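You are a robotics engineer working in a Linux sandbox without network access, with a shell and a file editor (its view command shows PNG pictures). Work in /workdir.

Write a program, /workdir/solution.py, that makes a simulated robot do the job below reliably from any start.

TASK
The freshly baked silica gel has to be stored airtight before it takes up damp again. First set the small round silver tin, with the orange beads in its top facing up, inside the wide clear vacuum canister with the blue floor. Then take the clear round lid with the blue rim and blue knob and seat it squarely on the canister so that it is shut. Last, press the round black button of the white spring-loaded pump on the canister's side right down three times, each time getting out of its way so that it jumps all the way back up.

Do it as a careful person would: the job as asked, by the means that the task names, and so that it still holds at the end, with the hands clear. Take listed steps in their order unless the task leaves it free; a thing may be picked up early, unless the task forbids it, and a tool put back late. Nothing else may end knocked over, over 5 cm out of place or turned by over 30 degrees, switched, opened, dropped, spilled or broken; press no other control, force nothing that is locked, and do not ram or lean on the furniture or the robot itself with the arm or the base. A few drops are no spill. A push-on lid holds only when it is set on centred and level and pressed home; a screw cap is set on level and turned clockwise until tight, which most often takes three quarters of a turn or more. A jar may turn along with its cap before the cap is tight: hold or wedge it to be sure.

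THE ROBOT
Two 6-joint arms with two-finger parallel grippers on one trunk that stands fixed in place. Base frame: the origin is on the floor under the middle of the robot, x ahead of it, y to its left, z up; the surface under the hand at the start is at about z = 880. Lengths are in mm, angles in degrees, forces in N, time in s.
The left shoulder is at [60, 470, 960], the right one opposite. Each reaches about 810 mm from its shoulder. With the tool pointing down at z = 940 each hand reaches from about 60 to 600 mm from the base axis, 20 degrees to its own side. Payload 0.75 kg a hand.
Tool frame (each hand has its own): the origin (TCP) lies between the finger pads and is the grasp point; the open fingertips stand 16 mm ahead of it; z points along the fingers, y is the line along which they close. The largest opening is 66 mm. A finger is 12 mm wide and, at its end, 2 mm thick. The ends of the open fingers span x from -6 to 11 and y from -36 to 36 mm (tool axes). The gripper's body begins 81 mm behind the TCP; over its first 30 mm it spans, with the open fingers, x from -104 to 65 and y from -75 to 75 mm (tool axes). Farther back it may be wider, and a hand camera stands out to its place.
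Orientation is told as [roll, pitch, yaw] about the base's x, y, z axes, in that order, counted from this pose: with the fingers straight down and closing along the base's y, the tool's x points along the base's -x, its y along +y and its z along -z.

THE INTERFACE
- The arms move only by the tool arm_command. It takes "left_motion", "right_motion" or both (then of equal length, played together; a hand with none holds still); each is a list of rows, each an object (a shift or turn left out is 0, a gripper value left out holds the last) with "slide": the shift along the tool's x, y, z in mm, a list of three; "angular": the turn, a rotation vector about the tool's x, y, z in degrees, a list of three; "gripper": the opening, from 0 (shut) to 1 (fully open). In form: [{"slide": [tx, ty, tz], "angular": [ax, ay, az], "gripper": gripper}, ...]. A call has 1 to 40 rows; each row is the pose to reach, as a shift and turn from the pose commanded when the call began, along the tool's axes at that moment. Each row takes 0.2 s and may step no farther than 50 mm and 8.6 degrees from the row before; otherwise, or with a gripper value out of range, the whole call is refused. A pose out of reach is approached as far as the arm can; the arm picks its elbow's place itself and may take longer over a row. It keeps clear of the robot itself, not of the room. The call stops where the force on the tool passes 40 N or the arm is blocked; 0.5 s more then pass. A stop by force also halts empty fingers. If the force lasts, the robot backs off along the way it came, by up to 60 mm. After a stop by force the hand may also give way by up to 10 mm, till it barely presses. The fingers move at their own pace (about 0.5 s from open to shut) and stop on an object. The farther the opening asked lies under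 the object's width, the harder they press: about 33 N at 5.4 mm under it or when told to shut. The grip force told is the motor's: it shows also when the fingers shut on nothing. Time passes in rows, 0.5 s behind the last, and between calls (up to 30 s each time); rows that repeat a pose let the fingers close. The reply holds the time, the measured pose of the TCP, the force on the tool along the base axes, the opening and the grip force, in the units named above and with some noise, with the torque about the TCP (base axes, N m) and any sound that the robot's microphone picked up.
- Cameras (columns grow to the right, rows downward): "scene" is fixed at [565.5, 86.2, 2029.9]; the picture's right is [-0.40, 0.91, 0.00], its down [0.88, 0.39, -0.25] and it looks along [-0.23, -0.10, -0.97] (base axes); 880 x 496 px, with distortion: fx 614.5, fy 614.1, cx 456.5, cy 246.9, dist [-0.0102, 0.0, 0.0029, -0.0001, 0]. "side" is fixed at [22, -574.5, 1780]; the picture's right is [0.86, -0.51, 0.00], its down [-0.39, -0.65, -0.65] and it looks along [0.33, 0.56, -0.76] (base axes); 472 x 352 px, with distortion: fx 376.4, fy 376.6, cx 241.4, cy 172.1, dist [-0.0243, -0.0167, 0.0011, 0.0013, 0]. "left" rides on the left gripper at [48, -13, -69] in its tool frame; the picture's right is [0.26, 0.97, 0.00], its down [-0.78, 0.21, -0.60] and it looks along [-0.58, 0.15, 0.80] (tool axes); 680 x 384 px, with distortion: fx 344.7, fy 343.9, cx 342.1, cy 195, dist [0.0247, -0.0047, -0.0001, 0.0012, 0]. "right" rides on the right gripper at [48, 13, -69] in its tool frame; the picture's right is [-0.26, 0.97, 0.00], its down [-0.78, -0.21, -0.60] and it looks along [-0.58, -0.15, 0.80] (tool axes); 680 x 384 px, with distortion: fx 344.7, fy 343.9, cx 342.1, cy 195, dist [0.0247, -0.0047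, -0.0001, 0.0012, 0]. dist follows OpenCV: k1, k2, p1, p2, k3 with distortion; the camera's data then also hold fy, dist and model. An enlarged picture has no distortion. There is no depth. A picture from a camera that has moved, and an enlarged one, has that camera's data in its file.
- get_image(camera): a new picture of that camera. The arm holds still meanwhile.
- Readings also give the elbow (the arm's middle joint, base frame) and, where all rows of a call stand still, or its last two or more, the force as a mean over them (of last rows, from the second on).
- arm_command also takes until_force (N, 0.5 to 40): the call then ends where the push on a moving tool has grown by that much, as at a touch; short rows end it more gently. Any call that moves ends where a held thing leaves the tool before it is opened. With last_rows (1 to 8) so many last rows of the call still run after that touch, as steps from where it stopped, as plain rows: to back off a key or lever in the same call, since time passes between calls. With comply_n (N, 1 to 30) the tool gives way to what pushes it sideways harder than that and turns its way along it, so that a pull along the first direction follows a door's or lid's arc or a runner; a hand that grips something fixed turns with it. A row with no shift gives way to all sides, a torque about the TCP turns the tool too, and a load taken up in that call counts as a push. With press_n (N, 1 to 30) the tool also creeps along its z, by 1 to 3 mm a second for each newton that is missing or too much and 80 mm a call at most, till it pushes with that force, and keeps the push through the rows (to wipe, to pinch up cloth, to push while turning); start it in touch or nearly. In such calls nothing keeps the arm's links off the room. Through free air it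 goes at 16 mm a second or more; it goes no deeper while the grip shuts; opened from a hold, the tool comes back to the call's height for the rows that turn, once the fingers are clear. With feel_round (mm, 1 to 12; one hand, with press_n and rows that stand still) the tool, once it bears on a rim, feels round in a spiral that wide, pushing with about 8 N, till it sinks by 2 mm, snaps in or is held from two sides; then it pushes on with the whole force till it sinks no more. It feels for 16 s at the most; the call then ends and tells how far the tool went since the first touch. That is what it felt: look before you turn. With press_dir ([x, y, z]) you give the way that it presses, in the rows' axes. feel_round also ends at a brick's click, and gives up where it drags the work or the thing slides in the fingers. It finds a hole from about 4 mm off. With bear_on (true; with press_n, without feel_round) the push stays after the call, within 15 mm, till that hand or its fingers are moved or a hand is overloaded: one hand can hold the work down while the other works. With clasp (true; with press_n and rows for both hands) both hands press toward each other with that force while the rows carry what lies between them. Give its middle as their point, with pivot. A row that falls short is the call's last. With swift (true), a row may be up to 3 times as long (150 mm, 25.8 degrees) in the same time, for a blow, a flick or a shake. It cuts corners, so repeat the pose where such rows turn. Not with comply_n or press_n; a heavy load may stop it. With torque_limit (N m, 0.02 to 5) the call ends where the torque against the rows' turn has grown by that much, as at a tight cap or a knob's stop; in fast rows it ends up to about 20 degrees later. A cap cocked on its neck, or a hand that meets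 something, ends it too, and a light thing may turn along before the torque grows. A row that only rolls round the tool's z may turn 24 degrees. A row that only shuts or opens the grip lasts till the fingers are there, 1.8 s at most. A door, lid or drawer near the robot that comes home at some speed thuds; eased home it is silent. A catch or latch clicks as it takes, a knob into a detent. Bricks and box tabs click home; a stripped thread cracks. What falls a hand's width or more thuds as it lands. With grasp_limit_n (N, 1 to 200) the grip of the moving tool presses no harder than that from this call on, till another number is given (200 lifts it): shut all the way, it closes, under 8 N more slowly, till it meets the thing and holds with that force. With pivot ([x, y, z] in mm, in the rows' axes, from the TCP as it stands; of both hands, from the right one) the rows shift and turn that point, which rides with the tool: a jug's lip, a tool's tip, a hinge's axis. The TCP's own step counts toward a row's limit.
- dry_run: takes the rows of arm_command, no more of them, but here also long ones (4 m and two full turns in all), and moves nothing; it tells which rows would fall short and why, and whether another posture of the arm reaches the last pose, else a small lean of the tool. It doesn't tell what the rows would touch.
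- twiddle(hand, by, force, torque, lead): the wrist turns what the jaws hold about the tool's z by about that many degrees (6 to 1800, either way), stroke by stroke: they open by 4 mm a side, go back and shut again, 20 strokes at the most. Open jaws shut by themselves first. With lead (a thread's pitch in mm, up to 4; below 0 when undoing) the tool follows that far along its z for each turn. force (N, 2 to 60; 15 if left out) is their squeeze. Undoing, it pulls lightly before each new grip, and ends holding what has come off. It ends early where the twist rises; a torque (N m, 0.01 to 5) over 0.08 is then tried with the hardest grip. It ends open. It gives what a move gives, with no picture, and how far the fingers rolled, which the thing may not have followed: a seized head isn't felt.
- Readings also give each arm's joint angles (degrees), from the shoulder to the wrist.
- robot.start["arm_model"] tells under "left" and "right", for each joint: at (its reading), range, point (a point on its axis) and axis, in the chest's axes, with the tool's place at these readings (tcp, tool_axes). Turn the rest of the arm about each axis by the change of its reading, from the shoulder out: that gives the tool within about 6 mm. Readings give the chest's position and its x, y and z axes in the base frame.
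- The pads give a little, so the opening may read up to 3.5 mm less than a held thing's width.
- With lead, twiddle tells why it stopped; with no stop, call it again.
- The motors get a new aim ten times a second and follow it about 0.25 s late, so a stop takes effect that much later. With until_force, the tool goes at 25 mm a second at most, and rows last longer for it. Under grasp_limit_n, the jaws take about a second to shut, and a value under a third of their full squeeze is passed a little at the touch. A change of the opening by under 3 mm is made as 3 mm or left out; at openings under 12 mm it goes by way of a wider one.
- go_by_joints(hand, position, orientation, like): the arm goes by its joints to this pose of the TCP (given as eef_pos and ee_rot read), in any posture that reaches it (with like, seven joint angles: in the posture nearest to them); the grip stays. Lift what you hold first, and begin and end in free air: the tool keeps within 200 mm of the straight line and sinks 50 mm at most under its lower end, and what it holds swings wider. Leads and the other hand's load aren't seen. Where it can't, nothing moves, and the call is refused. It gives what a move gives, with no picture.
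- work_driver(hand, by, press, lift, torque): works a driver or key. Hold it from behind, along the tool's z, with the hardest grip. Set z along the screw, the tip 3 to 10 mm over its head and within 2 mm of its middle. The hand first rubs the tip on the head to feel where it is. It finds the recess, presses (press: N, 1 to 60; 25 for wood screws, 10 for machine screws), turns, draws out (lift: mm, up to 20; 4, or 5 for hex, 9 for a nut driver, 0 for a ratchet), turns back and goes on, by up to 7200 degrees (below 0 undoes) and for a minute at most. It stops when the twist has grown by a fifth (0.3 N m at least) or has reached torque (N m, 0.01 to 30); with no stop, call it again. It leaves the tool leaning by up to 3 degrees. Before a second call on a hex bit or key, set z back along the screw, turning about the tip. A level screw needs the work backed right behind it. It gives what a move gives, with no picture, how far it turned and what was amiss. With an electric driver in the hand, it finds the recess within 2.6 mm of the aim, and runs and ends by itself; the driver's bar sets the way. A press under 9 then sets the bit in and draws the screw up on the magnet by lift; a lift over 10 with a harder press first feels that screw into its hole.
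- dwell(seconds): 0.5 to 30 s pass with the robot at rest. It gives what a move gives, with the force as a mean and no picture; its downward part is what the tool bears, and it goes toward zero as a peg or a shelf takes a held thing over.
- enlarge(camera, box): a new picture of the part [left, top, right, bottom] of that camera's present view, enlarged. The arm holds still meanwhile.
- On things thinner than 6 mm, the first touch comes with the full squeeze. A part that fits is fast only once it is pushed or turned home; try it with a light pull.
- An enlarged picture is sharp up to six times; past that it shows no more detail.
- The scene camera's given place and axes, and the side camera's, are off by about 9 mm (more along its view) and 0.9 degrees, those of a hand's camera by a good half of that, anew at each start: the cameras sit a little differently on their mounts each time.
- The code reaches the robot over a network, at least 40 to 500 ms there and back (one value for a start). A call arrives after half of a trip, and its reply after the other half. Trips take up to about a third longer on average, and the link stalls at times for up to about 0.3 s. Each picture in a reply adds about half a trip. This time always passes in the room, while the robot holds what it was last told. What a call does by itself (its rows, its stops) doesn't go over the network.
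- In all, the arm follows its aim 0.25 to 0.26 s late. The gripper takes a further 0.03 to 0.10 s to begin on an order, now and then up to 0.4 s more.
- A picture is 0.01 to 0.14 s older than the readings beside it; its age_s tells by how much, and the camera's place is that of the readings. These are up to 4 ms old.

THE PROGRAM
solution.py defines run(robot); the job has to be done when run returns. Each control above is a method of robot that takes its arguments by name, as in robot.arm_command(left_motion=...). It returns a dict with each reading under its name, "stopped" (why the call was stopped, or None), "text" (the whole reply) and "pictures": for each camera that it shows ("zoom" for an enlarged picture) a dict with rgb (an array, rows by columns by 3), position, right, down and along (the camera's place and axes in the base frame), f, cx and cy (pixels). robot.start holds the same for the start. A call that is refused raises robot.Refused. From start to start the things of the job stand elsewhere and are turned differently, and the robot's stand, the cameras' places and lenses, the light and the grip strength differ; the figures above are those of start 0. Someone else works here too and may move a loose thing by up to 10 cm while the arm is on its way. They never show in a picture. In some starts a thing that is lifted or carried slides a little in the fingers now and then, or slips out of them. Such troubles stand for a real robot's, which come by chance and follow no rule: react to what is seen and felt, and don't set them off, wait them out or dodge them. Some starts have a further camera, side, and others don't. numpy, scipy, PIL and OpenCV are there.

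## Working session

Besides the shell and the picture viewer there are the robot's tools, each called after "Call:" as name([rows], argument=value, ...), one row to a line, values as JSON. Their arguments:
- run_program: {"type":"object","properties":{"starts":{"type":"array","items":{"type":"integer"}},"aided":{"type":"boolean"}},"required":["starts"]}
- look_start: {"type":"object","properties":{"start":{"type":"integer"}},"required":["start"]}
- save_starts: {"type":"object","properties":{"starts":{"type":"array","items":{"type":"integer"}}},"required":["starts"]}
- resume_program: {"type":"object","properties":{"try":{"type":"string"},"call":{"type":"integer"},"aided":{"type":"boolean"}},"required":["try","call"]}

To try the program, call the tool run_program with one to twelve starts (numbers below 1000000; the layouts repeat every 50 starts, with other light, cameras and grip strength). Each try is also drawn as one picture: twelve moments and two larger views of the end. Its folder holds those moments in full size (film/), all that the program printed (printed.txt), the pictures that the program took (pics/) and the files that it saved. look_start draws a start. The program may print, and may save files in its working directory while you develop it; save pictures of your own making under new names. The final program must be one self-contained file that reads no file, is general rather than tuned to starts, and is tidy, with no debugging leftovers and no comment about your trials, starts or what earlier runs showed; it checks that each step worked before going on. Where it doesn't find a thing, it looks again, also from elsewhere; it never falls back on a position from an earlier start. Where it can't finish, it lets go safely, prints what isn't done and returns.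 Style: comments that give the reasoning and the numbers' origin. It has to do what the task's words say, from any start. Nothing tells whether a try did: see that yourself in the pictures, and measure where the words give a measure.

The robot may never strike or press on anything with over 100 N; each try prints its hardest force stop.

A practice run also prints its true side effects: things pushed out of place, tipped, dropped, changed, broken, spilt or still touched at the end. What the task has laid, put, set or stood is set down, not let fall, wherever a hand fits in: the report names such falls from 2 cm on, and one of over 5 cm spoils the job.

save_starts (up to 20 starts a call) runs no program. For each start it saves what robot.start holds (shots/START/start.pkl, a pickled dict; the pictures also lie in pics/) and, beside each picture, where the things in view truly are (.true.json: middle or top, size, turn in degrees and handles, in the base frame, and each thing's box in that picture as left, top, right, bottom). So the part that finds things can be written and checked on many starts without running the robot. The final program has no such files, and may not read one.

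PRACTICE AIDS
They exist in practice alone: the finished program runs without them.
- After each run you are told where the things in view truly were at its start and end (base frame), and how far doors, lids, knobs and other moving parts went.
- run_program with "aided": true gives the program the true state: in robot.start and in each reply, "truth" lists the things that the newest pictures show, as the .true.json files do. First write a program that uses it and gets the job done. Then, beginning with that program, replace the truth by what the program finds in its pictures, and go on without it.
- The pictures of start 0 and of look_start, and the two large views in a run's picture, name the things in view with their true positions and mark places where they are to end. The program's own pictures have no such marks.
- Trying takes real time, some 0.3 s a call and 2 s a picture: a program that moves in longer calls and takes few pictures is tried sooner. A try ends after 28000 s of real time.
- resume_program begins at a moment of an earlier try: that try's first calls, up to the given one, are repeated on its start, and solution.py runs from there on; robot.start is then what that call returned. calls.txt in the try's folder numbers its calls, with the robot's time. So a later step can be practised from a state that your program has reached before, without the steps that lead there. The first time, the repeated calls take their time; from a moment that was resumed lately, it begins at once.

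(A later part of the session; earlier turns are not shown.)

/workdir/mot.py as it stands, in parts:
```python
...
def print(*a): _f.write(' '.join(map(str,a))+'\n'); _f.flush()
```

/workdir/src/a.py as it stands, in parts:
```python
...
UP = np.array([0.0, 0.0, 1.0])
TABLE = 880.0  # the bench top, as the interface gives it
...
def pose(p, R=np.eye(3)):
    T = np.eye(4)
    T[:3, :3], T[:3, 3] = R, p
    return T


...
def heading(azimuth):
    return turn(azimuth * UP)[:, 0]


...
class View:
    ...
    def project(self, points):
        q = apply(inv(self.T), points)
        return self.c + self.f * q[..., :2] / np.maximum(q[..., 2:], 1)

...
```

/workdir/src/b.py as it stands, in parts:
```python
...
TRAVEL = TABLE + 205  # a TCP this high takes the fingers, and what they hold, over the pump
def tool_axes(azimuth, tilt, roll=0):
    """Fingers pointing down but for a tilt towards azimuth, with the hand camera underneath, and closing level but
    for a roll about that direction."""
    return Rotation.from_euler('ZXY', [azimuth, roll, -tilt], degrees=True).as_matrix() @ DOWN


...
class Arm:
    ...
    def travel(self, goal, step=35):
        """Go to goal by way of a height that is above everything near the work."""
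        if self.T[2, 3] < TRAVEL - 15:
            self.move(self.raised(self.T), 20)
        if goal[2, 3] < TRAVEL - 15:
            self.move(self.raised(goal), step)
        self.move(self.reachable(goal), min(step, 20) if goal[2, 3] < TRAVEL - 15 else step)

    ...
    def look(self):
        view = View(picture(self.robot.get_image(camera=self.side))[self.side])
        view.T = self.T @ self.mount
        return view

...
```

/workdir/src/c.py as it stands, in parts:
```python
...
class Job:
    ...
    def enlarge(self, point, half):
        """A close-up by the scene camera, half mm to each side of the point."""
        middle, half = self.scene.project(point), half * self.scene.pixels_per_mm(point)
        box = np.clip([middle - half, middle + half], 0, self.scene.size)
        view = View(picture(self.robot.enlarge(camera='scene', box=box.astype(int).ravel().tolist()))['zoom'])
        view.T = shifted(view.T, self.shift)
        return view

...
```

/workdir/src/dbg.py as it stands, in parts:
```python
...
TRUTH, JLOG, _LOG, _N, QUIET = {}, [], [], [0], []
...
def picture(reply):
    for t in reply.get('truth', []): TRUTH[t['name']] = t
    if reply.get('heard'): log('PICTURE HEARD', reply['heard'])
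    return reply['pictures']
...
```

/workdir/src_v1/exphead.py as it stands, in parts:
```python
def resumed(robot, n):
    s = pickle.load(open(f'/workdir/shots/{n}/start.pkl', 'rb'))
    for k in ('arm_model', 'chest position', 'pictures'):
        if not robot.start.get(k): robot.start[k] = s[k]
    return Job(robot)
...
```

View /workdir/chk1.png

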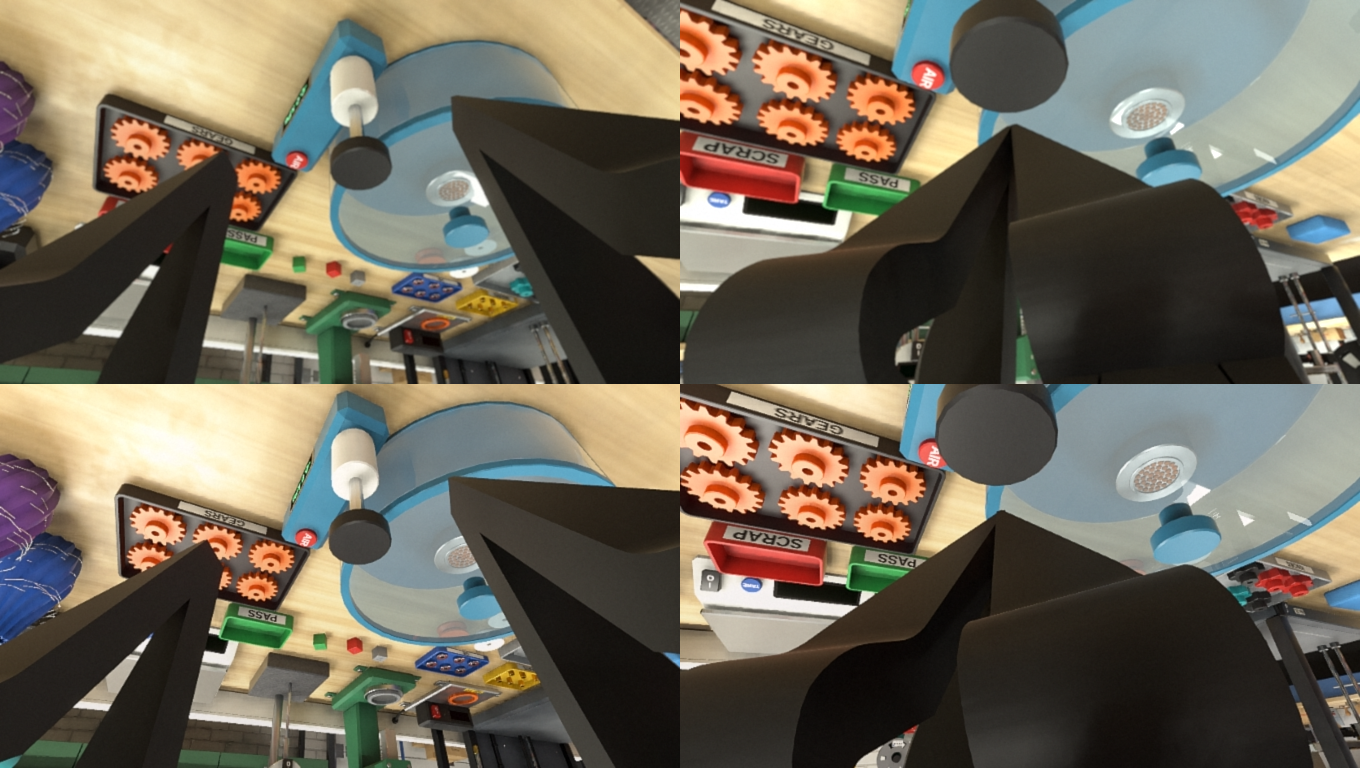

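Call:
run_program(starts=[42,43,44,45,46,47,48,49])

```text
start 42: the program ran to its end; ended at 186 s after 124 calls; force stops 1, the hardest at 40 N; side effects: none; picture: runs/048_start42/film.png
truly, at the start (base frame, mm): silica gel tin middle [386.0, -230.0, 891.0], turned 121.0 degrees; vacuum canister inside top [490.0, 10.0, 886.0], turned 0.0 degrees; canister lid middle [450.0, 300.0, 898.0], turned 90.0 degrees; vacuum canister middle [490.0, -13.0, 922.0], turned 0.0 degrees; vacuum pump middle [440.0, -140.0, 1014.0], slid to -0.0 (shut 0.0, open 45.0); air valve middle [545.0, -140.0, 922.0], slid to -0.0 (shut 0.0, open 2.0); star knob middle [618.0, 452.0, 897.0], turned 68.0 degrees; star knob middle [620.0, 391.0, 897.0], turned 36.0 degrees; plate sponge middle [605.0, 620.0, 894.0]; star knob middle [619.0, 327.0, 897.0], turned 31.0 degrees
truly, at the end (base frame, mm): silica gel tin middle [516.0, 37.0, 897.0], turned 124.0 degrees; vacuum canister inside top [495.0, 9.0, 886.0], turned 0.0 degrees; canister lid middle [495.0, 9.0, 984.0], turned 70.0 degrees; vacuum canister middle [495.0, -14.0, 922.0], turned 0.0 degrees; vacuum pump middle [445.0, -141.0, 1014.0], slid to -0.0 (shut 0.0, open 45.0); glue dauber middle [610.0, -530.0, 928.0], turned -90.0 degrees; spiral vase middle [620.0, -400.0, 940.0], turned -43.0 degrees; star knob middle [618.0, 452.0, 897.0], turned 68.0 degrees; glue tin middle [610.0, -620.0, 885.0], turned 90.0 degrees; star knob middle [620.0, 391.0, 897.0], turned 36.0 degrees
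truly, parts that move: vacuum pump slides from 0 (shut) to 45 (open) mm: -0 at the start, -0 to 45 on the way, -0 at the end; air valve slides from 0 (shut) to 2 (open) mm: -0 at the start, -0 to -0 on the way, -0 at the end; assembly bench drawer three slides from 0 (shut) to 380 (open) mm: 0 at the start, 0 to 0 on the way, 0 at the end; printer twenty-one power switch turns from -9 (shut) to 9 (open) degrees: 9 at the start, 9 to 9 on the way, 9 at the end

start 43: the program ran to its end; ended at 138 s after 117 calls; force stops 0; side effects: none; picture: runs/048_start43/film.png
truly, at the start (base frame, mm): silica gel tin middle [422.0, -176.0, 891.0], turned -30.0 degrees; vacuum canister inside top [490.0, 60.0, 886.0], turned 0.0 degrees; canister lid middle [450.0, 350.0, 898.0], turned 90.0 degrees; vacuum canister middle [490.0, 37.0, 922.0], turned 0.0 degrees; vacuum pump middle [440.0, -90.0, 1014.0], slid to -0.0 (shut 0.0, open 45.0); glue dauber middle [610.0, -480.0, 928.0], turned -90.0 degrees; filament spool middle [710.0, -499.0, 1169.0], turned -180.0 degrees; spiral vase middle [620.0, -350.0, 940.0], turned -43.0 degrees; glue tin middle [610.0, -570.0, 885.0], turned 90.0 degrees; air valve middle [545.0, -90.0, 922.0], slid to -0.0 (shut 0.0, open 2.0)
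truly, at the end (base frame, mm): silica gel tin middle [529.0, 84.0, 897.0], turned -39.0 degrees; vacuum canister inside top [492.0, 60.0, 886.0], turned 0.0 degrees; canister lid middle [492.0, 60.0, 984.0], turned 64.0 degrees; vacuum canister middle [492.0, 37.0, 922.0], turned 0.0 degrees; vacuum pump middle [442.0, -90.0, 1014.0], slid to -0.0 (shut 0.0, open 45.0); glue dauber middle [610.0, -480.0, 928.0], turned -90.0 degrees; filament spool middle [710.0, -499.0, 1169.0], turned -180.0 degrees; spiral vase middle [620.0, -350.0, 940.0], turned -43.0 degrees; glue tin middle [610.0, -570.0, 885.0], turned 90.0 degrees; star knob middle [618.0, 502.0, 897.0], turned 68.0 degrees; star knob middle [620.0, 441.0, 897.0], turned 36.0 degrees; star knob middle [619.0, 377.0, 897.0], turned 31.0 degrees
truly, parts that move: vacuum pump slides from 0 (shut) to 45 (open) mm: -0 at the start, -0 to 45 on the way, -0 at the end; air valve slides from 0 (shut) to 2 (open) mm: -0 at the start, -0 to -0 on the way, -0 at the end; assembly bench drawer three slides from 0 (shut) to 380 (open) mm: 0 at the start, 0 to 0 on the way, 0 at the end; assembly bench drawer two slides from 0 (shut) to 380 (open) mm: 0 at the start, 0 to 0 on the way, 0 at the end; printer twenty-one power switch turns from -9 (shut) to 9 (open) degrees: 9 at the start, 9 to 9 on the way, 9 at the end

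start 44: the program ran to its end; ended at 140 s after 118 calls; force stops 2, the hardest at 40 N; side effects: none; picture: runs/048_start44/film.png
truly, at the start (base frame, mm): silica gel tin middle [503.0, -307.0, 891.0], turned 52.0 degrees; vacuum canister inside top [490.0, 10.0, 886.0], turned 0.0 degrees; canister lid middle [450.0, 300.0, 898.0], turned 90.0 degrees; vacuum canister middle [490.0, -13.0, 922.0], turned 0.0 degrees; vacuum pump middle [440.0, -140.0, 1014.0], slid to -0.0 (shut 0.0, open 45.0); air valve middle [545.0, -140.0, 922.0], slid to -0.0 (shut 0.0, open 2.0); star knob middle [618.0, 452.0, 897.0], turned 68.0 degrees; star knob middle [620.0, 391.0, 897.0], turned 36.0 degrees; plate sponge middle [605.0, 620.0, 894.0]
truly, at the end (base frame, mm): silica gel tin middle [520.0, 42.0, 897.0], turned 66.0 degrees; vacuum canister inside top [492.0, 10.0, 886.0], turned 0.0 degrees; canister lid middle [492.0, 10.0, 984.0], turned 68.0 degrees; vacuum canister middle [492.0, -13.0, 922.0], turned 0.0 degrees; vacuum pump middle [442.0, -140.0, 1014.0], slid to -0.0 (shut 0.0, open 45.0); glue dauber middle [610.0, -530.0, 928.0], turned -90.0 degrees; spiral vase middle [620.0, -400.0, 940.0], turned -43.0 degrees; star knob middle [618.0, 452.0, 897.0], turned 68.0 degrees; glue tin middle [610.0, -620.0, 885.0], turned 90.0 degrees; star knob middle [620.0, 391.0, 897.0], turned 36.0 degrees; plate sponge middle [605.0, 620.0, 894.0]
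truly, parts that move: vacuum pump slides from 0 (shut) to 45 (open) mm: -0 at the start, -0 to 45 on the way, -0 at the end; air valve slides from 0 (shut) to 2 (open) mm: -0 at the start, -0 to -0 on the way, -0 at the end; assembly bench drawer three slides from 0 (shut) to 380 (open) mm: 0 at the start, 0 to 0 on the way, 0 at the end; printer twenty-one power switch turns from -9 (shut) to 9 (open) degrees: 9 at the start, 9 to 9 on the way, 9 at the end

start 45: the program ran to its end; ended at 157 s after 122 calls; force stops 5, the hardest at 40 N; side effects: none; picture: runs/048_start45/film.png
truly, at the start (base frame, mm): silica gel tin middle [426.0, -309.0, 891.0], turned 118.0 degrees; vacuum canister inside top [490.0, 60.0, 886.0], turned 0.0 degrees; canister lid middle [450.0, 350.0, 898.0], turned 90.0 degrees; vacuum canister middle [490.0, 37.0, 922.0], turned 0.0 degrees; vacuum pump middle [440.0, -90.0, 1014.0], slid to -0.0 (shut 0.0, open 45.0); glue dauber middle [610.0, -480.0, 928.0], turned -90.0 degrees; filament spool middle [710.0, -499.0, 1169.0], turned -180.0 degrees; spiral vase middle [620.0, -350.0, 940.0], turned -43.0 degrees; star knob middle [618.0, 502.0, 897.0], turned 68.0 degrees; star knob middle [620.0, 441.0, 897.0], turned 36.0 degrees; glue tin middle [610.0, -570.0, 885.0], turned 90.0 degrees; star knob middle [619.0, 377.0, 897.0], turned 31.0 degrees; parts tray middle [650.0, 440.0, 889.0], turned -90.0 degrees
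truly, at the end (base frame, mm): silica gel tin middle [544.0, 80.0, 897.0], turned 127.0 degrees; vacuum canister inside top [493.0, 60.0, 886.0], turned 0.0 degrees; canister lid middle [493.0, 60.0, 984.0], turned 65.0 degrees; vacuum canister middle [493.0, 37.0, 922.0], turned 0.0 degrees; vacuum pump middle [444.0, -90.0, 1014.0], slid to -0.0 (shut 0.0, open 45.0); glue dauber middle [610.0, -480.0, 928.0], turned -90.0 degrees; filament spool middle [710.0, -499.0, 1169.0], turned -180.0 degrees; spiral vase middle [620.0, -350.0, 940.0], turned -43.0 degrees; glue tin middle [610.0, -570.0, 885.0], turned 90.0 degrees; star knob middle [618.0, 502.0, 897.0], turned 68.0 degrees; star knob middle [620.0, 441.0, 897.0], turned 36.0 degrees; star knob middle [619.0, 377.0, 897.0], turned 31.0 degrees
truly, parts that move: vacuum pump slides from 0 (shut) to 45 (open) mm: -0 at the start, -0 to 45 on the way, -0 at the end; air valve slides from 0 (shut) to 2 (open) mm: -0 at the start, -0 to -0 on the way, -0 at the end; printer twenty-one power switch turns from -9 (shut) to 9 (open) degrees: 9 at the start, 9 to 9 on the way, 9 at the end
the right hand was stopped on its way; looking again
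the right hand was stopped on its way; looking again

start 46: the program ran to its end; ended at 148 s after 125 calls; force stops 1, the hardest at 40 N; side effects: none; picture: runs/048_start46/film.png
truly, at the start (base frame, mm): silica gel tin middle [360.0, -283.0, 891.0], turned 156.0 degrees; vacuum canister inside top [490.0, 10.0, 886.0], turned 0.0 degrees; canister lid middle [450.0, 300.0, 898.0], turned 90.0 degrees; vacuum canister middle [490.0, -13.0, 922.0], turned 0.0 degrees; vacuum pump middle [440.0, -140.0, 1014.0], slid to -0.0 (shut 0.0, open 45.0); air valve middle [545.0, -140.0, 922.0], slid to -0.0 (shut 0.0, open 2.0)
truly, at the end (base frame, mm): silica gel tin middle [517.0, 46.0, 897.0], turned 171.0 degrees; vacuum canister inside top [493.0, 11.0, 886.0], turned 0.0 degrees; canister lid middle [493.0, 11.0, 984.0], turned 68.0 degrees; vacuum canister middle [493.0, -12.0, 922.0], turned 0.0 degrees; vacuum pump middle [442.0, -139.0, 1014.0], slid to -0.0 (shut 0.0, open 45.0); glue dauber middle [610.0, -530.0, 928.0], turned -90.0 degrees; spiral vase middle [620.0, -400.0, 940.0], turned -43.0 degrees; star knob middle [618.0, 452.0, 897.0], turned 68.0 degrees; glue tin middle [610.0, -620.0, 885.0], turned 90.0 degrees; star knob middle [620.0, 391.0, 897.0], turned 36.0 degrees; plate sponge middle [605.0, 620.0, 894.0]
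truly, parts that move: vacuum pump slides from 0 (shut) to 45 (open) mm: -0 at the start, -0 to 45 on the way, -0 at the end; air valve slides from 0 (shut) to 2 (open) mm: -0 at the start, -0 to -0 on the way, -0 at the end; assembly bench drawer three slides from 0 (shut) to 380 (open) mm: 0 at the start, 0 to 0 on the way, 0 at the end; assembly bench drawer two slides from 0 (shut) to 380 (open) mm: 0 at the start, 0 to 0 on the way, 0 at the end; printer twenty-one power switch turns from -9 (shut) to 9 (open) degrees: 9 at the start, 9 to 9 on the way, 9 at the end

start 47: the program ran to its end; ended at 149 s after 122 calls; force stops 0; side effects: none; picture: runs/048_start47/film.png
truly, at the start (base frame, mm): silica gel tin middle [502.0, -238.0, 891.0], turned -17.0 degrees; vacuum canister inside top [490.0, 10.0, 886.0], turned 0.0 degrees; canister lid middle [450.0, 300.0, 898.0], turned 90.0 degrees; vacuum canister middle [490.0, -13.0, 922.0], turned 0.0 degrees; vacuum pump middle [440.0, -140.0, 1014.0], slid to -0.0 (shut 0.0, open 45.0); air valve middle [545.0, -140.0, 922.0], slid to -0.0 (shut 0.0, open 2.0); star knob middle [618.0, 452.0, 897.0], turned 68.0 degrees; star knob middle [620.0, 391.0, 897.0], turned 36.0 degrees; plate sponge middle [605.0, 620.0, 894.0]; star knob middle [619.0, 327.0, 897.0], turned 31.0 degrees
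truly, at the end (base frame, mm): silica gel tin middle [514.0, 52.0, 897.0], turned 4.0 degrees; vacuum canister inside top [492.0, 10.0, 886.0], turned 0.0 degrees; canister lid middle [492.0, 10.0, 984.0], turned 67.0 degrees; vacuum canister middle [492.0, -13.0, 922.0], turned 0.0 degrees; vacuum pump middle [441.0, -140.0, 1014.0], slid to -0.0 (shut 0.0, open 45.0); glue dauber middle [610.0, -530.0, 928.0], turned -90.0 degrees; spiral vase middle [620.0, -400.0, 940.0], turned -43.0 degrees; star knob middle [618.0, 452.0, 897.0], turned 68.0 degrees; glue tin middle [610.0, -620.0, 885.0], turned 90.0 degrees; star knob middle [620.0, 391.0, 897.0], turned 36.0 degrees; plate sponge middle [605.0, 620.0, 894.0]
truly, parts that move: vacuum pump slides from 0 (shut) to 45 (open) mm: -0 at the start, -0 to 45 on the way, -0 at the end; air valve slides from 0 (shut) to 2 (open) mm: -0 at the start, -0 to -0 on the way, -0 at the end; assembly bench drawer three slides from 0 (shut) to 380 (open) mm: 0 at the start, 0 to 0 on the way, 0 at the end; printer twenty-one power switch turns from -9 (shut) to 9 (open) degrees: 9 at the start, 9 to 9 on the way, 9 at the end

start 48: the program ran to its end; ended at 152 s after 129 calls; force stops 0; side effects: none; picture: runs/048_start48/film.png
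truly, at the start (base frame, mm): silica gel tin middle [446.0, -293.0, 891.0], turned -58.0 degrees; vacuum canister inside top [490.0, -40.0, 886.0], turned 0.0 degrees; canister lid middle [450.0, 250.0, 898.0], turned 90.0 degrees; vacuum canister middle [490.0, -63.0, 922.0], turned 0.0 degrees; vacuum pump middle [440.0, -190.0, 1014.0], slid to -0.0 (shut 0.0, open 45.0); air valve middle [545.0, -190.0, 922.0], slid to -0.0 (shut 0.0, open 2.0); plate sponge middle [605.0, 570.0, 894.0]; star knob middle [618.0, 402.0, 897.0], turned 68.0 degrees; star knob middle [620.0, 341.0, 897.0], turned 36.0 degrees
truly, at the end (base frame, mm): silica gel tin middle [526.0, -10.0, 897.0], turned -38.0 degrees; vacuum canister inside top [492.0, -39.0, 886.0], turned 0.0 degrees; canister lid middle [492.0, -39.0, 984.0], turned 84.0 degrees; vacuum canister middle [492.0, -62.0, 922.0], turned 0.0 degrees; vacuum pump middle [442.0, -189.0, 1014.0], slid to -0.0 (shut 0.0, open 45.0); spiral vase middle [620.0, -450.0, 940.0], turned -43.0 degrees; glue dauber middle [610.0, -580.0, 928.0], turned -90.0 degrees; plate sponge middle [605.0, 570.0, 894.0]; star knob middle [618.0, 402.0, 897.0], turned 68.0 degrees
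truly, parts that move: vacuum pump slides from 0 (shut) to 45 (open) mm: -0 at the start, -0 to 45 on the way, -0 at the end; air valve slides from 0 (shut) to 2 (open) mm: -0 at the start, -0 to -0 on the way, -0 at the end; assembly bench drawer three slides from 0 (shut) to 380 (open) mm: 0 at the start, 0 to 0 on the way, 0 at the end; assembly bench drawer two slides from 0 (shut) to 380 (open) mm: 0 at the start, 0 to 0 on the way, 0 at the end; printer twenty-one power switch turns from -9 (shut) to 9 (open) degrees: 9 at the start, 9 to 9 on the way, 9 at the end

start 49: the program ran to its end; ended at 188 s after 134 calls; force stops 1, the hardest at 40 N; side effects: none; picture: runs/048_start49/film.png
truly, at the start (base frame, mm): silica gel tin middle [463.0, -290.0, 891.0], turned -166.0 degrees; vacuum canister inside top [490.0, 60.0, 886.0], turned 0.0 degrees; canister lid middle [450.0, 350.0, 898.0], turned 90.0 degrees; vacuum canister middle [490.0, 37.0, 922.0], turned 0.0 degrees; vacuum pump middle [440.0, -90.0, 1014.0], slid to -0.0 (shut 0.0, open 45.0); air valve middle [545.0, -90.0, 922.0], slid to -0.0 (shut 0.0, open 2.0)
truly, at the end (base frame, mm): silica gel tin middle [508.0, 85.0, 897.0], turned -139.0 degrees; vacuum canister inside top [494.0, 61.0, 886.0], turned 0.0 degrees; canister lid middle [494.0, 61.0, 984.0], turned 64.0 degrees; vacuum canister middle [493.0, 38.0, 922.0], turned 0.0 degrees; vacuum pump middle [443.0, -88.0, 1014.0], slid to -0.0 (shut 0.0, open 45.0); glue dauber middle [610.0, -480.0, 928.0], turned -90.0 degrees; filament spool middle [710.0, -499.0, 1169.0], turned -180.0 degrees; star knob middle [618.0, 502.0, 897.0], turned 68.0 degrees; spiral vase middle [620.0,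 -350.0, 940.0], turned -43.0 degrees; star knob middle [620.0, 441.0, 897.0], turned 36.0 degrees; glue tin middle [610.0, -570.0, 885.0], turned 90.0 degrees; star knob middle [619.0, 377.0, 897.0], turned 31.0 degrees
truly, parts that move: vacuum pump slides from 0 (shut) to 45 (open) mm: -0 at the start, -0 to 45 on the way, -0 at the end; air valve slides from 0 (shut) to 2 (open) mm: -0 at the start, -0 to -0 on the way, -0 at the end; assembly bench drawer three slides from 0 (shut) to 380 (open) mm: 0 at the start, 0 to 0 on the way, 0 at the end; assembly bench drawer two slides from 0 (shut) to 380 (open) mm: 0 at the start, 0 to 0 on the way, 0 at the end; printer twenty-one power switch turns from -9 (shut) to 9 (open) degrees: 9 at the start, 9 to 9 on the way, 9 at the end
the tin isn't where it was; looking again
```

```bash
cd /workdir && cmp solution.py old/final_v1.py && cat > e4.py <<'EOF'
def run(robot):
    job = resumed(robot, 28); arm = job.right
    picture(robot.get_image(camera='scene'))
    can = np.array([*TRUTH['canister lid']['centre'][:2], TABLE])
    gauge = can + [10, -174, 22]
    arm.travel(pose(gauge * [1, 1, 0] + TRAVEL * UP - 130 * heading(75), tool_axes(75, 0)))
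    u = arm.look().project(gauge)
    r = picture(robot.enlarge(camera='right', box=[int(u[0]) - 110, max(0, int(u[1]) - 62), int(u[0]) + 110, max(0, int(u[1]) - 62) + 124]))
    cv2.imwrite('gauge.jpg', r['zoom']['rgb'][::-1, ::-1, ::-1])
    print('tilts', TRUTH['silica gel tin'].get('tilt'), TRUTH['canister lid'].get('tilt'))
EOF
cat src/a.py src/b.py src/c.py src/dbg.py src/exphead.py e4.py > solution.py; for d in runs/047_start* runs/048_start*; do echo $d $(tail -1 $d/calls.txt); done; cat runs/048_start45/calls.txt | awk '{printf "%s:%s:%s ", $1,$2,substr($4,1,3)}'
```

```text
runs/047_start40 125 168.7 s arm_command
runs/047_start41 122 163.9 s arm_command
runs/048_start42 124 185.7 s arm_command
runs/048_start43 117 138.3 s arm_command
runs/048_start44 118 139.9 s arm_command
runs/048_start45 122 156.5 s arm_command
runs/048_start46 125 147.6 s arm_command
runs/048_start47 122 149.4 s arm_command
runs/048_start48 129 151.6 s arm_command
runs/048_start49 134 188.1 s arm_command
1:0.1:get 2:0.6:enl 3:4.2:arm 4:4.4:get 5:4.7:get 6:5.4:enl 7:8.5:arm 8:10.3:arm 9:10.5:get 10:12.9:arm 11:13.0:get 12:14.7:arm 13:14.8:get 14:16.5:arm 15:16.6:get 16:18.2:arm 17:18.4:get 18:20.0:arm 19:20.2:get 20:22.0:arm 21:25.4:arm 22:29.4:arm 23:29.5:enl 24:31.5:arm 25:31.7:enl 26:33.5:arm 27:33.7:enl 28:35.1:arm 29:35.2:enl 30:36.8:arm 31:39.1:arm 32:40.4:arm 33:41.5:arm 34:43.4:arm 35:45.3:arm 36:46.8:arm 37:48.7:arm 38:50.2:arm 39:51.5:arm 40:53.5:arm 41:54.7:arm 42:56.0:arm 43:57.1:arm 44:58.6:arm 45:62.9:arm 46:64.8:arm 47:65.0:get 48:65.3:enl 49:66.1:get 50:66.4:enl 51:67.3:enl 52:69.5:arm 53:71.0:arm 54:71.2:get 55:71.5:get 56:74.2:arm 57:74.4:get 58:76.2:arm 59:76.4:get 60:78.0:arm 61:78.2:get 62:80.2:arm 63:82.9:arm 64:86.0:arm 65:86.2:enl 66:87.6:arm 67:87.8:enl 68:89.4:arm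 69:91.5:arm 70:91.7:enl 71:93.3:arm 72:95.1:arm 73:95.2:enl 74:96.5:arm 75:97.5:arm 76:98.6:arm 77:101.2:arm 78:102.8:arm 79:104.1:arm 80:107.6:arm 81:107.8:get 82:108.1:enl 83:109.0:enl 84:109.4:get 85:109.6:enl 86:112.7:arm 87:112.9:get 88:114.7:arm 89:114.8:get 90:116.3:arm 91:116.4:get 92:118.5:arm 93:119.5:arm 94:119.7:get 95:121.5:arm 96:123.0:arm 97:124.5:arm 98:125.8:arm 99:126.9:arm 100:128.6:arm 101:128.8:get 102:130.0:arm 103:130.2:get 104:131.8:arm 105:133.3:arm 106:134.8:arm 107:136.1:arm 108:137.3:arm 109:138.9:arm 110:140.4:arm 111:140.6:get 112:141.8:arm 113:142.0:get 114:143.8:arm 115:145.3:arm 116:146.8:arm 117:148.1:arm 118:149.2:arm 119:150.9:arm 120:151.0:get 121:154.7:arm 122:156.5:arm 
```

Call:
resume_program(try="runs/048_start45", call=122, aided=true)

```text
start 45: the program ran to its end; ended at 161 s after 4 calls; force stops 5, the hardest at 40 N; side effects: none; picture: runs/049_start45/film.png
truly, at the start (base frame, mm): silica gel tin middle [426.0, -309.0, 891.0], turned 118.0 degrees; vacuum canister inside top [490.0, 60.0, 886.0], turned 0.0 degrees; canister lid middle [450.0, 350.0, 898.0], turned 90.0 degrees; vacuum canister middle [490.0, 37.0, 922.0], turned 0.0 degrees; vacuum pump middle [440.0, -90.0, 1014.0], slid to -0.0 (shut 0.0, open 45.0); glue dauber middle [610.0, -480.0, 928.0], turned -90.0 degrees; filament spool middle [710.0, -499.0, 1169.0], turned -180.0 degrees; spiral vase middle [620.0, -350.0, 940.0], turned -43.0 degrees; star knob middle [618.0, 502.0, 897.0], turned 68.0 degrees; star knob middle [620.0, 441.0, 897.0], turned 36.0 degrees; glue tin middle [610.0, -570.0, 885.0], turned 90.0 degrees; star knob middle [619.0, 377.0, 897.0], turned 31.0 degrees; parts tray middle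 [650.0, 440.0, 889.0], turned -90.0 degrees
truly, at the end (base frame, mm): silica gel tin middle [544.0, 80.0, 897.0], turned 127.0 degrees; vacuum canister inside top [493.0, 60.0, 886.0], turned 0.0 degrees; canister lid middle [493.0, 60.0, 984.0], turned 65.0 degrees; vacuum canister middle [493.0, 37.0, 922.0], turned 0.0 degrees; vacuum pump middle [444.0, -90.0, 1014.0], slid to -0.0 (shut 0.0, open 45.0); air valve middle [549.0, -90.0, 922.0], slid to -0.0 (shut 0.0, open 2.0); spiral vase middle [620.0, -350.0, 940.0], turned -43.0 degrees; printed gear middle [623.0, -232.0, 893.0], turned -35.0 degrees; printed gear middle [623.0, -170.0, 893.0], turned 75.0 degrees; printed gear middle [623.0, -108.0, 893.0], turned 162.0 degrees; parts tray middle [655.0, -170.0, 889.0], turned -90.0 degrees; printed gear middle [686.0, -235.0, 893.0], turned 105.0 degrees; printed gear middle [687.0, -170.0, 893.0], turned -78.0 degrees; spiral vase middle [720.0, -340.0, 940.0], turned -77.0 degrees; glue dauber middle [610.0, -480.0, 928.0], turned -90.0 degrees; printed gear middle [688.0, -109.0, 893.0], turned 28.0 degrees
truly, parts that move: vacuum pump slides from 0 (shut) to 45 (open) mm: -0 at the start, -0 to 45 on the way, -0 at the end; air valve slides from 0 (shut) to 2 (open) mm: -0 at the start, -0 to -0 on the way, -0 at the end; printer twenty-one power switch turns from -9 (shut) to 9 (open) degrees: 9 at the start, 9 to 9 on the way, 9 at the end
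tilts 0 0
```

View /workdir/runs/049_start45/gauge.jpg

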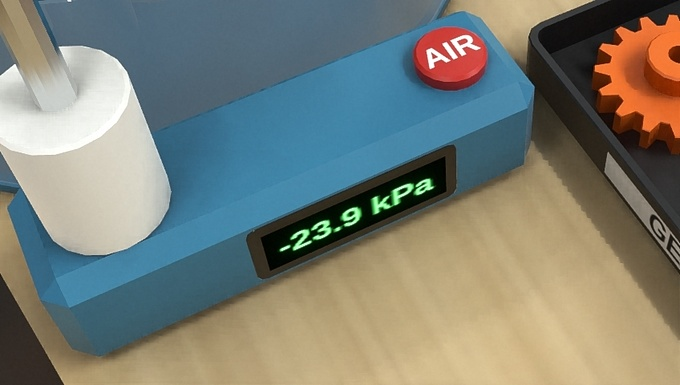

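Call:
resume_program(try="runs/047_start40", call=125, aided=true)

```text
start 40: the program ran to its end; ended at 174 s after 4 calls; force stops 1, the hardest at 40 N; side effects: none; picture: runs/050_start40/film.png
truly, at the start (base frame, mm): silica gel tin middle [335.0, -212.0, 891.0], turned -94.0 degrees; vacuum canister inside top [490.0, 10.0, 886.0], turned 0.0 degrees; canister lid middle [450.0, 300.0, 898.0], turned 90.0 degrees; vacuum canister middle [490.0, -13.0, 922.0], turned 0.0 degrees; vacuum pump middle [440.0, -140.0, 1014.0], slid to -0.0 (shut 0.0, open 45.0); glue dauber middle [610.0, -530.0, 928.0], turned -90.0 degrees; spiral vase middle [620.0, -400.0, 940.0], turned -43.0 degrees; glue tin middle [610.0, -620.0, 885.0], turned 90.0 degrees
truly, at the end (base frame, mm): silica gel tin middle [518.0, 51.0, 897.0], turned -75.0 degrees; vacuum canister inside top [493.0, 10.0, 886.0], turned 1.0 degrees; canister lid middle [493.0, 10.0, 984.0], turned 68.0 degrees; vacuum canister middle [493.0, -13.0, 922.0], turned 1.0 degrees; vacuum pump middle [444.0, -140.0, 1014.0], slid to -0.0 (shut 0.0, open 45.0); air valve middle [549.0, -139.0, 922.0], slid to -0.0 (shut 0.0, open 2.0); spiral vase middle [620.0, -400.0, 940.0], turned -43.0 degrees; printed gear middle [623.0, -282.0, 893.0], turned -35.0 degrees; printed gear middle [623.0, -220.0, 893.0], turned 75.0 degrees; printed gear middle [623.0, -158.0, 893.0], turned 162.0 degrees; parts tray middle [655.0, -220.0, 889.0], turned -90.0 degrees; printed gear middle [686.0, -285.0, 893.0], turned 105.0 degrees; printed gear middle [687.0, -220.0, 893.0], turned -78.0 degrees; spiral vase middle [720.0, -390.0, 940.0], turned -77.0 degrees; printed gear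 middle [688.0, -159.0, 893.0], turned 28.0 degrees; assembly bench drawer three middle [485.0, -234.0, 764.0], slid to 0.0 (shut 0.0, open 380.0)
truly, parts that move: vacuum pump slides from 0 (shut) to 45 (open) mm: -0 at the start, -0 to 45 on the way, -0 at the end; air valve slides from 0 (shut) to 2 (open) mm: -0 at the start, -0 to -0 on the way, -0 at the end; assembly bench drawer three slides from 0 (shut) to 380 (open) mm: 0 at the start, 0 to 0 on the way, 0 at the end; assembly bench drawer two slides from 0 (shut) to 380 (open) mm: 0 at the start, 0 to 0 on the way, 0 at the end; printer twenty-one power switch turns from -9 (shut) to 9 (open) degrees: 9 at the start, 9 to 9 on the way, 9 at the end
tilts 0 0
```

Call:
resume_program(try="runs/047_start41", call=122, aided=true)

```text
start 41: the program ran to its end; ended at 169 s after 4 calls; force stops 0; side effects: none; picture: runs/051_start41/film.png
truly, at the start (base frame, mm): silica gel tin middle [380.0, -296.0, 891.0], turned 136.0 degrees; vacuum canister inside top [490.0, -40.0, 886.0], turned 0.0 degrees; canister lid middle [450.0, 250.0, 898.0], turned 90.0 degrees; vacuum canister middle [490.0, -63.0, 922.0], turned 0.0 degrees; vacuum pump middle [440.0, -190.0, 1014.0], slid to -0.0 (shut 0.0, open 45.0); air valve middle [545.0, -190.0, 922.0], slid to -0.0 (shut 0.0, open 2.0); plate sponge middle [605.0, 570.0, 894.0]; star knob middle [618.0, 402.0, 897.0], turned 68.0 degrees; star knob middle [620.0, 341.0, 897.0], turned 36.0 degrees
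truly, at the end (base frame, mm): silica gel tin middle [515.0, -11.0, 897.0], turned 152.0 degrees; vacuum canister inside top [491.0, -40.0, 886.0], turned 1.0 degrees; canister lid middle [491.0, -40.0, 984.0], turned 85.0 degrees; vacuum canister middle [492.0, -63.0, 922.0], turned 1.0 degrees; vacuum pump middle [444.0, -190.0, 1014.0], slid to -0.0 (shut 0.0, open 45.0); air valve middle [549.0, -189.0, 922.0], slid to -0.0 (shut 0.0, open 2.0); spiral vase middle [620.0, -450.0, 940.0], turned -43.0 degrees; printed gear middle [623.0, -332.0, 893.0], turned -35.0 degrees; printed gear middle [623.0, -270.0, 893.0], turned 75.0 degrees; printed gear middle [623.0, -208.0, 893.0], turned 162.0 degrees; parts tray middle [655.0, -270.0, 889.0], turned -90.0 degrees; printed gear middle [686.0, -335.0, 893.0], turned 105.0 degrees; printed gear middle [687.0, -270.0, 893.0], turned -78.0 degrees; spiral vase middle [720.0, -440.0, 940.0], turned -77.0 degrees; glue dauber middle [610.0, -580.0, 928.0], turned -90.0 degrees; printed gear middle [688.0, -209.0, 893.0], turned 28.0 degrees
truly, parts that move: vacuum pump slides from 0 (shut) to 45 (open) mm: -0 at the start, -0 to 45 on the way, -0 at the end; air valve slides from 0 (shut) to 2 (open) mm: -0 at the start, -0 to -0 on the way, -0 at the end; assembly bench drawer three slides from 0 (shut) to 380 (open) mm: 0 at the start, 0 to 0 on the way, 0 at the end; assembly bench drawer two slides from 0 (shut) to 380 (open) mm: 0 at the start, 0 to 0 on the way, 0 at the end; printer twenty-one power switch turns from -9 (shut) to 9 (open) degrees: 9 at the start, 9 to 9 on the way, 9 at the end
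tilts 0 0
```

Call:
resume_program(try="runs/048_start42", call=124, aided=true)

```text
start 42: the program ran to its end; ended at 192 s after 4 calls; force stops 1, the hardest at 40 N; side effects: none; picture: runs/052_start42/film.png
truly, at the start (base frame, mm): silica gel tin middle [386.0, -230.0, 891.0], turned 121.0 degrees; vacuum canister inside top [490.0, 10.0, 886.0], turned 0.0 degrees; canister lid middle [450.0, 300.0, 898.0], turned 90.0 degrees; vacuum canister middle [490.0, -13.0, 922.0], turned 0.0 degrees; vacuum pump middle [440.0, -140.0, 1014.0], slid to -0.0 (shut 0.0, open 45.0); air valve middle [545.0, -140.0, 922.0], slid to -0.0 (shut 0.0, open 2.0); star knob middle [618.0, 452.0, 897.0], turned 68.0 degrees; star knob middle [620.0, 391.0, 897.0], turned 36.0 degrees; plate sponge middle [605.0, 620.0, 894.0]; star knob middle [619.0, 327.0, 897.0], turned 31.0 degrees
truly, at the end (base frame, mm): silica gel tin middle [516.0, 37.0, 897.0], turned 124.0 degrees; vacuum canister inside top [495.0, 9.0, 886.0], turned 0.0 degrees; canister lid middle [495.0, 9.0, 984.0], turned 70.0 degrees; vacuum canister middle [495.0, -14.0, 922.0], turned 0.0 degrees; vacuum pump middle [445.0, -141.0, 1014.0], slid to -0.0 (shut 0.0, open 45.0); air valve middle [550.0, -141.0, 922.0], slid to -0.0 (shut 0.0, open 2.0); spiral vase middle [620.0, -400.0, 940.0], turned -43.0 degrees; printed gear middle [623.0, -282.0, 893.0], turned -35.0 degrees; printed gear middle [623.0, -220.0, 893.0], turned 75.0 degrees; printed gear middle [623.0, -158.0, 893.0], turned 162.0 degrees; parts tray middle [655.0, -220.0, 889.0], turned -90.0 degrees; printed gear middle [686.0, -285.0, 893.0], turned 105.0 degrees; printed gear middle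 [687.0, -220.0, 893.0], turned -78.0 degrees; spiral vase middle [720.0, -390.0, 940.0], turned -77.0 degrees; printed gear middle [688.0, -158.0, 893.0], turned 28.0 degrees; glue dauber middle [610.0, -530.0, 928.0], turned -90.0 degrees
truly, parts that move: vacuum pump slides from 0 (shut) to 45 (open) mm: -0 at the start, -0 to 45 on the way, -0 at the end; air valve slides from 0 (shut) to 2 (open) mm: -0 at the start, -0 to -0 on the way, -0 at the end; assembly bench drawer three slides from 0 (shut) to 380 (open) mm: 0 at the start, 0 to 0 on the way, 0 at the end; assembly bench drawer two slides from 0 (shut) to 380 (open) mm: 0 at the start, 0 to 0 on the way, 0 at the end; printer twenty-one power switch turns from -9 (shut) to 9 (open) degrees: 9 at the start, 9 to 9 on the way, 9 at the end
tilts 0 0
```

Call:
resume_program(try="runs/048_start43", call=117, aided=true)

```text
start 43: the program ran to its end; ended at 143 s after 4 calls; force stops 0; side effects: none; picture: runs/053_start43/film.png
truly, at the start (base frame, mm): silica gel tin middle [422.0, -176.0, 891.0], turned -30.0 degrees; vacuum canister inside top [490.0, 60.0, 886.0], turned 0.0 degrees; canister lid middle [450.0, 350.0, 898.0], turned 90.0 degrees; vacuum canister middle [490.0, 37.0, 922.0], turned 0.0 degrees; vacuum pump middle [440.0, -90.0, 1014.0], slid to -0.0 (shut 0.0, open 45.0); glue dauber middle [610.0, -480.0, 928.0], turned -90.0 degrees; filament spool middle [710.0, -499.0, 1169.0], turned -180.0 degrees; spiral vase middle [620.0, -350.0, 940.0], turned -43.0 degrees; glue tin middle [610.0, -570.0, 885.0], turned 90.0 degrees; air valve middle [545.0, -90.0, 922.0], slid to -0.0 (shut 0.0, open 2.0)
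truly, at the end (base frame, mm): silica gel tin middle [529.0, 84.0, 897.0], turned -39.0 degrees; vacuum canister inside top [492.0, 60.0, 886.0], turned 0.0 degrees; canister lid middle [492.0, 60.0, 984.0], turned 64.0 degrees; vacuum canister middle [492.0, 37.0, 922.0], turned 0.0 degrees; vacuum pump middle [442.0, -90.0, 1014.0], slid to -0.0 (shut 0.0, open 45.0); air valve middle [547.0, -90.0, 922.0], slid to -0.0 (shut 0.0, open 2.0); spiral vase middle [620.0, -350.0, 940.0], turned -43.0 degrees; printed gear middle [623.0, -232.0, 893.0], turned -35.0 degrees; printed gear middle [623.0, -170.0, 893.0], turned 75.0 degrees; printed gear middle [623.0, -108.0, 893.0], turned 162.0 degrees; parts tray middle [655.0, -170.0, 889.0], turned -90.0 degrees; printed gear middle [686.0, -235.0, 893.0], turned 105.0 degrees; printed gear middle [687.0, -170.0, 893.0], turned -78.0 degrees; spiral vase middle [720.0, -340.0, 940.0], turned -77.0 degrees; printed gear middle [688.0, -109.0, 893.0], turned 28.0 degrees; assembly bench drawer three middle [485.0, -184.0, 764.0], slid to 0.0 (shut 0.0, open 380.0)
truly, parts that move: vacuum pump slides from 0 (shut) to 45 (open) mm: -0 at the start, -0 to 45 on the way, -0 at the end; air valve slides from 0 (shut) to 2 (open) mm: -0 at the start, -0 to -0 on the way, -0 at the end; assembly bench drawer three slides from 0 (shut) to 380 (open) mm: 0 at the start, 0 to 0 on the way, 0 at the end; assembly bench drawer two slides from 0 (shut) to 380 (open) mm: 0 at the start, 0 to 0 on the way, 0 at the end; printer twenty-one power switch turns from -9 (shut) to 9 (open) degrees: 9 at the start, 9 to 9 on the way, 9 at the end
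tilts 0 0
```

Call:
resume_program(try="runs/048_start44", call=118, aided=true)

```text
start 44: the program ran to its end; ended at 144 s after 4 calls; force stops 2, the hardest at 40 N; side effects: none; picture: runs/054_start44/film.png
truly, at the start (base frame, mm): silica gel tin middle [503.0, -307.0, 891.0], turned 52.0 degrees; vacuum canister inside top [490.0, 10.0, 886.0], turned 0.0 degrees; canister lid middle [450.0, 300.0, 898.0], turned 90.0 degrees; vacuum canister middle [490.0, -13.0, 922.0], turned 0.0 degrees; vacuum pump middle [440.0, -140.0, 1014.0], slid to -0.0 (shut 0.0, open 45.0); air valve middle [545.0, -140.0, 922.0], slid to -0.0 (shut 0.0, open 2.0); star knob middle [618.0, 452.0, 897.0], turned 68.0 degrees; star knob middle [620.0, 391.0, 897.0], turned 36.0 degrees; plate sponge middle [605.0, 620.0, 894.0]
truly, at the end (base frame, mm): silica gel tin middle [520.0, 42.0, 897.0], turned 66.0 degrees; vacuum canister inside top [492.0, 10.0, 886.0], turned 0.0 degrees; canister lid middle [492.0, 10.0, 984.0], turned 68.0 degrees; vacuum canister middle [492.0, -13.0, 922.0], turned 0.0 degrees; vacuum pump middle [442.0, -140.0, 1014.0], slid to -0.0 (shut 0.0, open 45.0); air valve middle [547.0, -140.0, 922.0], slid to -0.0 (shut 0.0, open 2.0); spiral vase middle [620.0, -400.0, 940.0], turned -43.0 degrees; printed gear middle [623.0, -282.0, 893.0], turned -35.0 degrees; printed gear middle [623.0, -220.0, 893.0], turned 75.0 degrees; printed gear middle [623.0, -158.0, 893.0], turned 162.0 degrees; parts tray middle [655.0, -220.0, 889.0], turned -90.0 degrees; printed gear middle [686.0, -285.0, 893.0], turned 105.0 degrees; printed gear middle [687.0, -220.0, 893.0], turned -78.0 degrees; spiral vase middle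 [720.0, -390.0, 940.0], turned -77.0 degrees; glue dauber middle [610.0, -530.0, 928.0], turned -90.0 degrees; printed gear middle [688.0, -159.0, 893.0], turned 28.0 degrees
truly, parts that move: vacuum pump slides from 0 (shut) to 45 (open) mm: -0 at the start, -0 to 45 on the way, -0 at the end; air valve slides from 0 (shut) to 2 (open) mm: -0 at the start, -0 to -0 on the way, -0 at the end; assembly bench drawer three slides from 0 (shut) to 380 (open) mm: 0 at the start, 0 to 0 on the way, 0 at the end; printer twenty-one power switch turns from -9 (shut) to 9 (open) degrees: 9 at the start, 9 to 9 on the way, 9 at the end
tilts 0 0
```

Call:
resume_program(try="runs/048_start46", call=125, aided=true)

```text
start 46: the program ran to its end; ended at 152 s after 4 calls; force stops 1, the hardest at 40 N; side effects: none; picture: runs/055_start46/film.png
truly, at the start (base frame, mm): silica gel tin middle [360.0, -283.0, 891.0], turned 156.0 degrees; vacuum canister inside top [490.0, 10.0, 886.0], turned 0.0 degrees; canister lid middle [450.0, 300.0, 898.0], turned 90.0 degrees; vacuum canister middle [490.0, -13.0, 922.0], turned 0.0 degrees; vacuum pump middle [440.0, -140.0, 1014.0], slid to -0.0 (shut 0.0, open 45.0); air valve middle [545.0, -140.0, 922.0], slid to -0.0 (shut 0.0, open 2.0)
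truly, at the end (base frame, mm): silica gel tin middle [517.0, 46.0, 897.0], turned 171.0 degrees; vacuum canister inside top [493.0, 11.0, 886.0], turned 0.0 degrees; canister lid middle [493.0, 11.0, 984.0], turned 68.0 degrees; vacuum canister middle [493.0, -12.0, 922.0], turned 0.0 degrees; vacuum pump middle [442.0, -139.0, 1014.0], slid to -0.0 (shut 0.0, open 45.0); air valve middle [547.0, -140.0, 922.0], slid to -0.0 (shut 0.0, open 2.0); spiral vase middle [620.0, -400.0, 940.0], turned -43.0 degrees; printed gear middle [623.0, -282.0, 893.0], turned -35.0 degrees; printed gear middle [623.0, -220.0, 893.0], turned 75.0 degrees; printed gear middle [623.0, -158.0, 893.0], turned 162.0 degrees; parts tray middle [655.0, -220.0, 889.0], turned -90.0 degrees; printed gear middle [686.0, -285.0, 893.0], turned 105.0 degrees; printed gear middle [687.0, -220.0, 893.0], turned -78.0 degrees; spiral vase middle [720.0, -390.0, 940.0], turned -77.0 degrees; printed gear middle [688.0, -159.0, 893.0], turned 28.0 degrees; parts tray middle [785.0, -260.0, 892.0], turned -90.0 degrees
truly, parts that move: vacuum pump slides from 0 (shut) to 45 (open) mm: -0 at the start, -0 to 45 on the way, -0 at the end; air valve slides from 0 (shut) to 2 (open) mm: -0 at the start, -0 to -0 on the way, -0 at the end; assembly bench drawer three slides from 0 (shut) to 380 (open) mm: 0 at the start, 0 to 0 on the way, 0 at the end; assembly bench drawer two slides from 0 (shut) to 380 (open) mm: 0 at the start, 0 to 0 on the way, 0 at the end; printer twenty-one power switch turns from -9 (shut) to 9 (open) degrees: 9 at the start, 9 to 9 on the way, 9 at the end
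tilts 0 0
```

Call:
resume_program(try="runs/048_start47", call=122, aided=true)

```text
start 47: the program ran to its end; ended at 154 s after 4 calls; force stops 0; side effects: none; picture: runs/056_start47/film.png
truly, at the start (base frame, mm): silica gel tin middle [502.0, -238.0, 891.0], turned -17.0 degrees; vacuum canister inside top [490.0, 10.0, 886.0], turned 0.0 degrees; canister lid middle [450.0, 300.0, 898.0], turned 90.0 degrees; vacuum canister middle [490.0, -13.0, 922.0], turned 0.0 degrees; vacuum pump middle [440.0, -140.0, 1014.0], slid to -0.0 (shut 0.0, open 45.0); air valve middle [545.0, -140.0, 922.0], slid to -0.0 (shut 0.0, open 2.0); star knob middle [618.0, 452.0, 897.0], turned 68.0 degrees; star knob middle [620.0, 391.0, 897.0], turned 36.0 degrees; plate sponge middle [605.0, 620.0, 894.0]; star knob middle [619.0, 327.0, 897.0], turned 31.0 degrees
truly, at the end (base frame, mm): silica gel tin middle [514.0, 52.0, 897.0], turned 4.0 degrees; vacuum canister inside top [492.0, 10.0, 886.0], turned 0.0 degrees; canister lid middle [492.0, 10.0, 984.0], turned 67.0 degrees; vacuum canister middle [492.0, -13.0, 922.0], turned 0.0 degrees; vacuum pump middle [441.0, -140.0, 1014.0], slid to -0.0 (shut 0.0, open 45.0); air valve middle [546.0, -140.0, 922.0], slid to -0.0 (shut 0.0, open 2.0); spiral vase middle [620.0, -400.0, 940.0], turned -43.0 degrees; printed gear middle [623.0, -282.0, 893.0], turned -35.0 degrees; printed gear middle [623.0, -220.0, 893.0], turned 75.0 degrees; printed gear middle [623.0, -158.0, 893.0], turned 162.0 degrees; parts tray middle [655.0, -220.0, 889.0], turned -90.0 degrees; printed gear middle [686.0, -285.0, 893.0], turned 105.0 degrees; printed gear middle [687.0, -220.0, 893.0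], turned -78.0 degrees; spiral vase middle [720.0, -390.0, 940.0], turned -77.0 degrees; glue dauber middle [610.0, -530.0, 928.0], turned -90.0 degrees; printed gear middle [688.0, -159.0, 893.0], turned 28.0 degrees
truly, parts that move: vacuum pump slides from 0 (shut) to 45 (open) mm: -0 at the start, -0 to 45 on the way, -0 at the end; air valve slides from 0 (shut) to 2 (open) mm: -0 at the start, -0 to -0 on the way, -0 at the end; assembly bench drawer three slides from 0 (shut) to 380 (open) mm: 0 at the start, 0 to 0 on the way, 0 at the end; printer twenty-one power switch turns from -9 (shut) to 9 (open) degrees: 9 at the start, 9 to 9 on the way, 9 at the end
tilts 0 0
```

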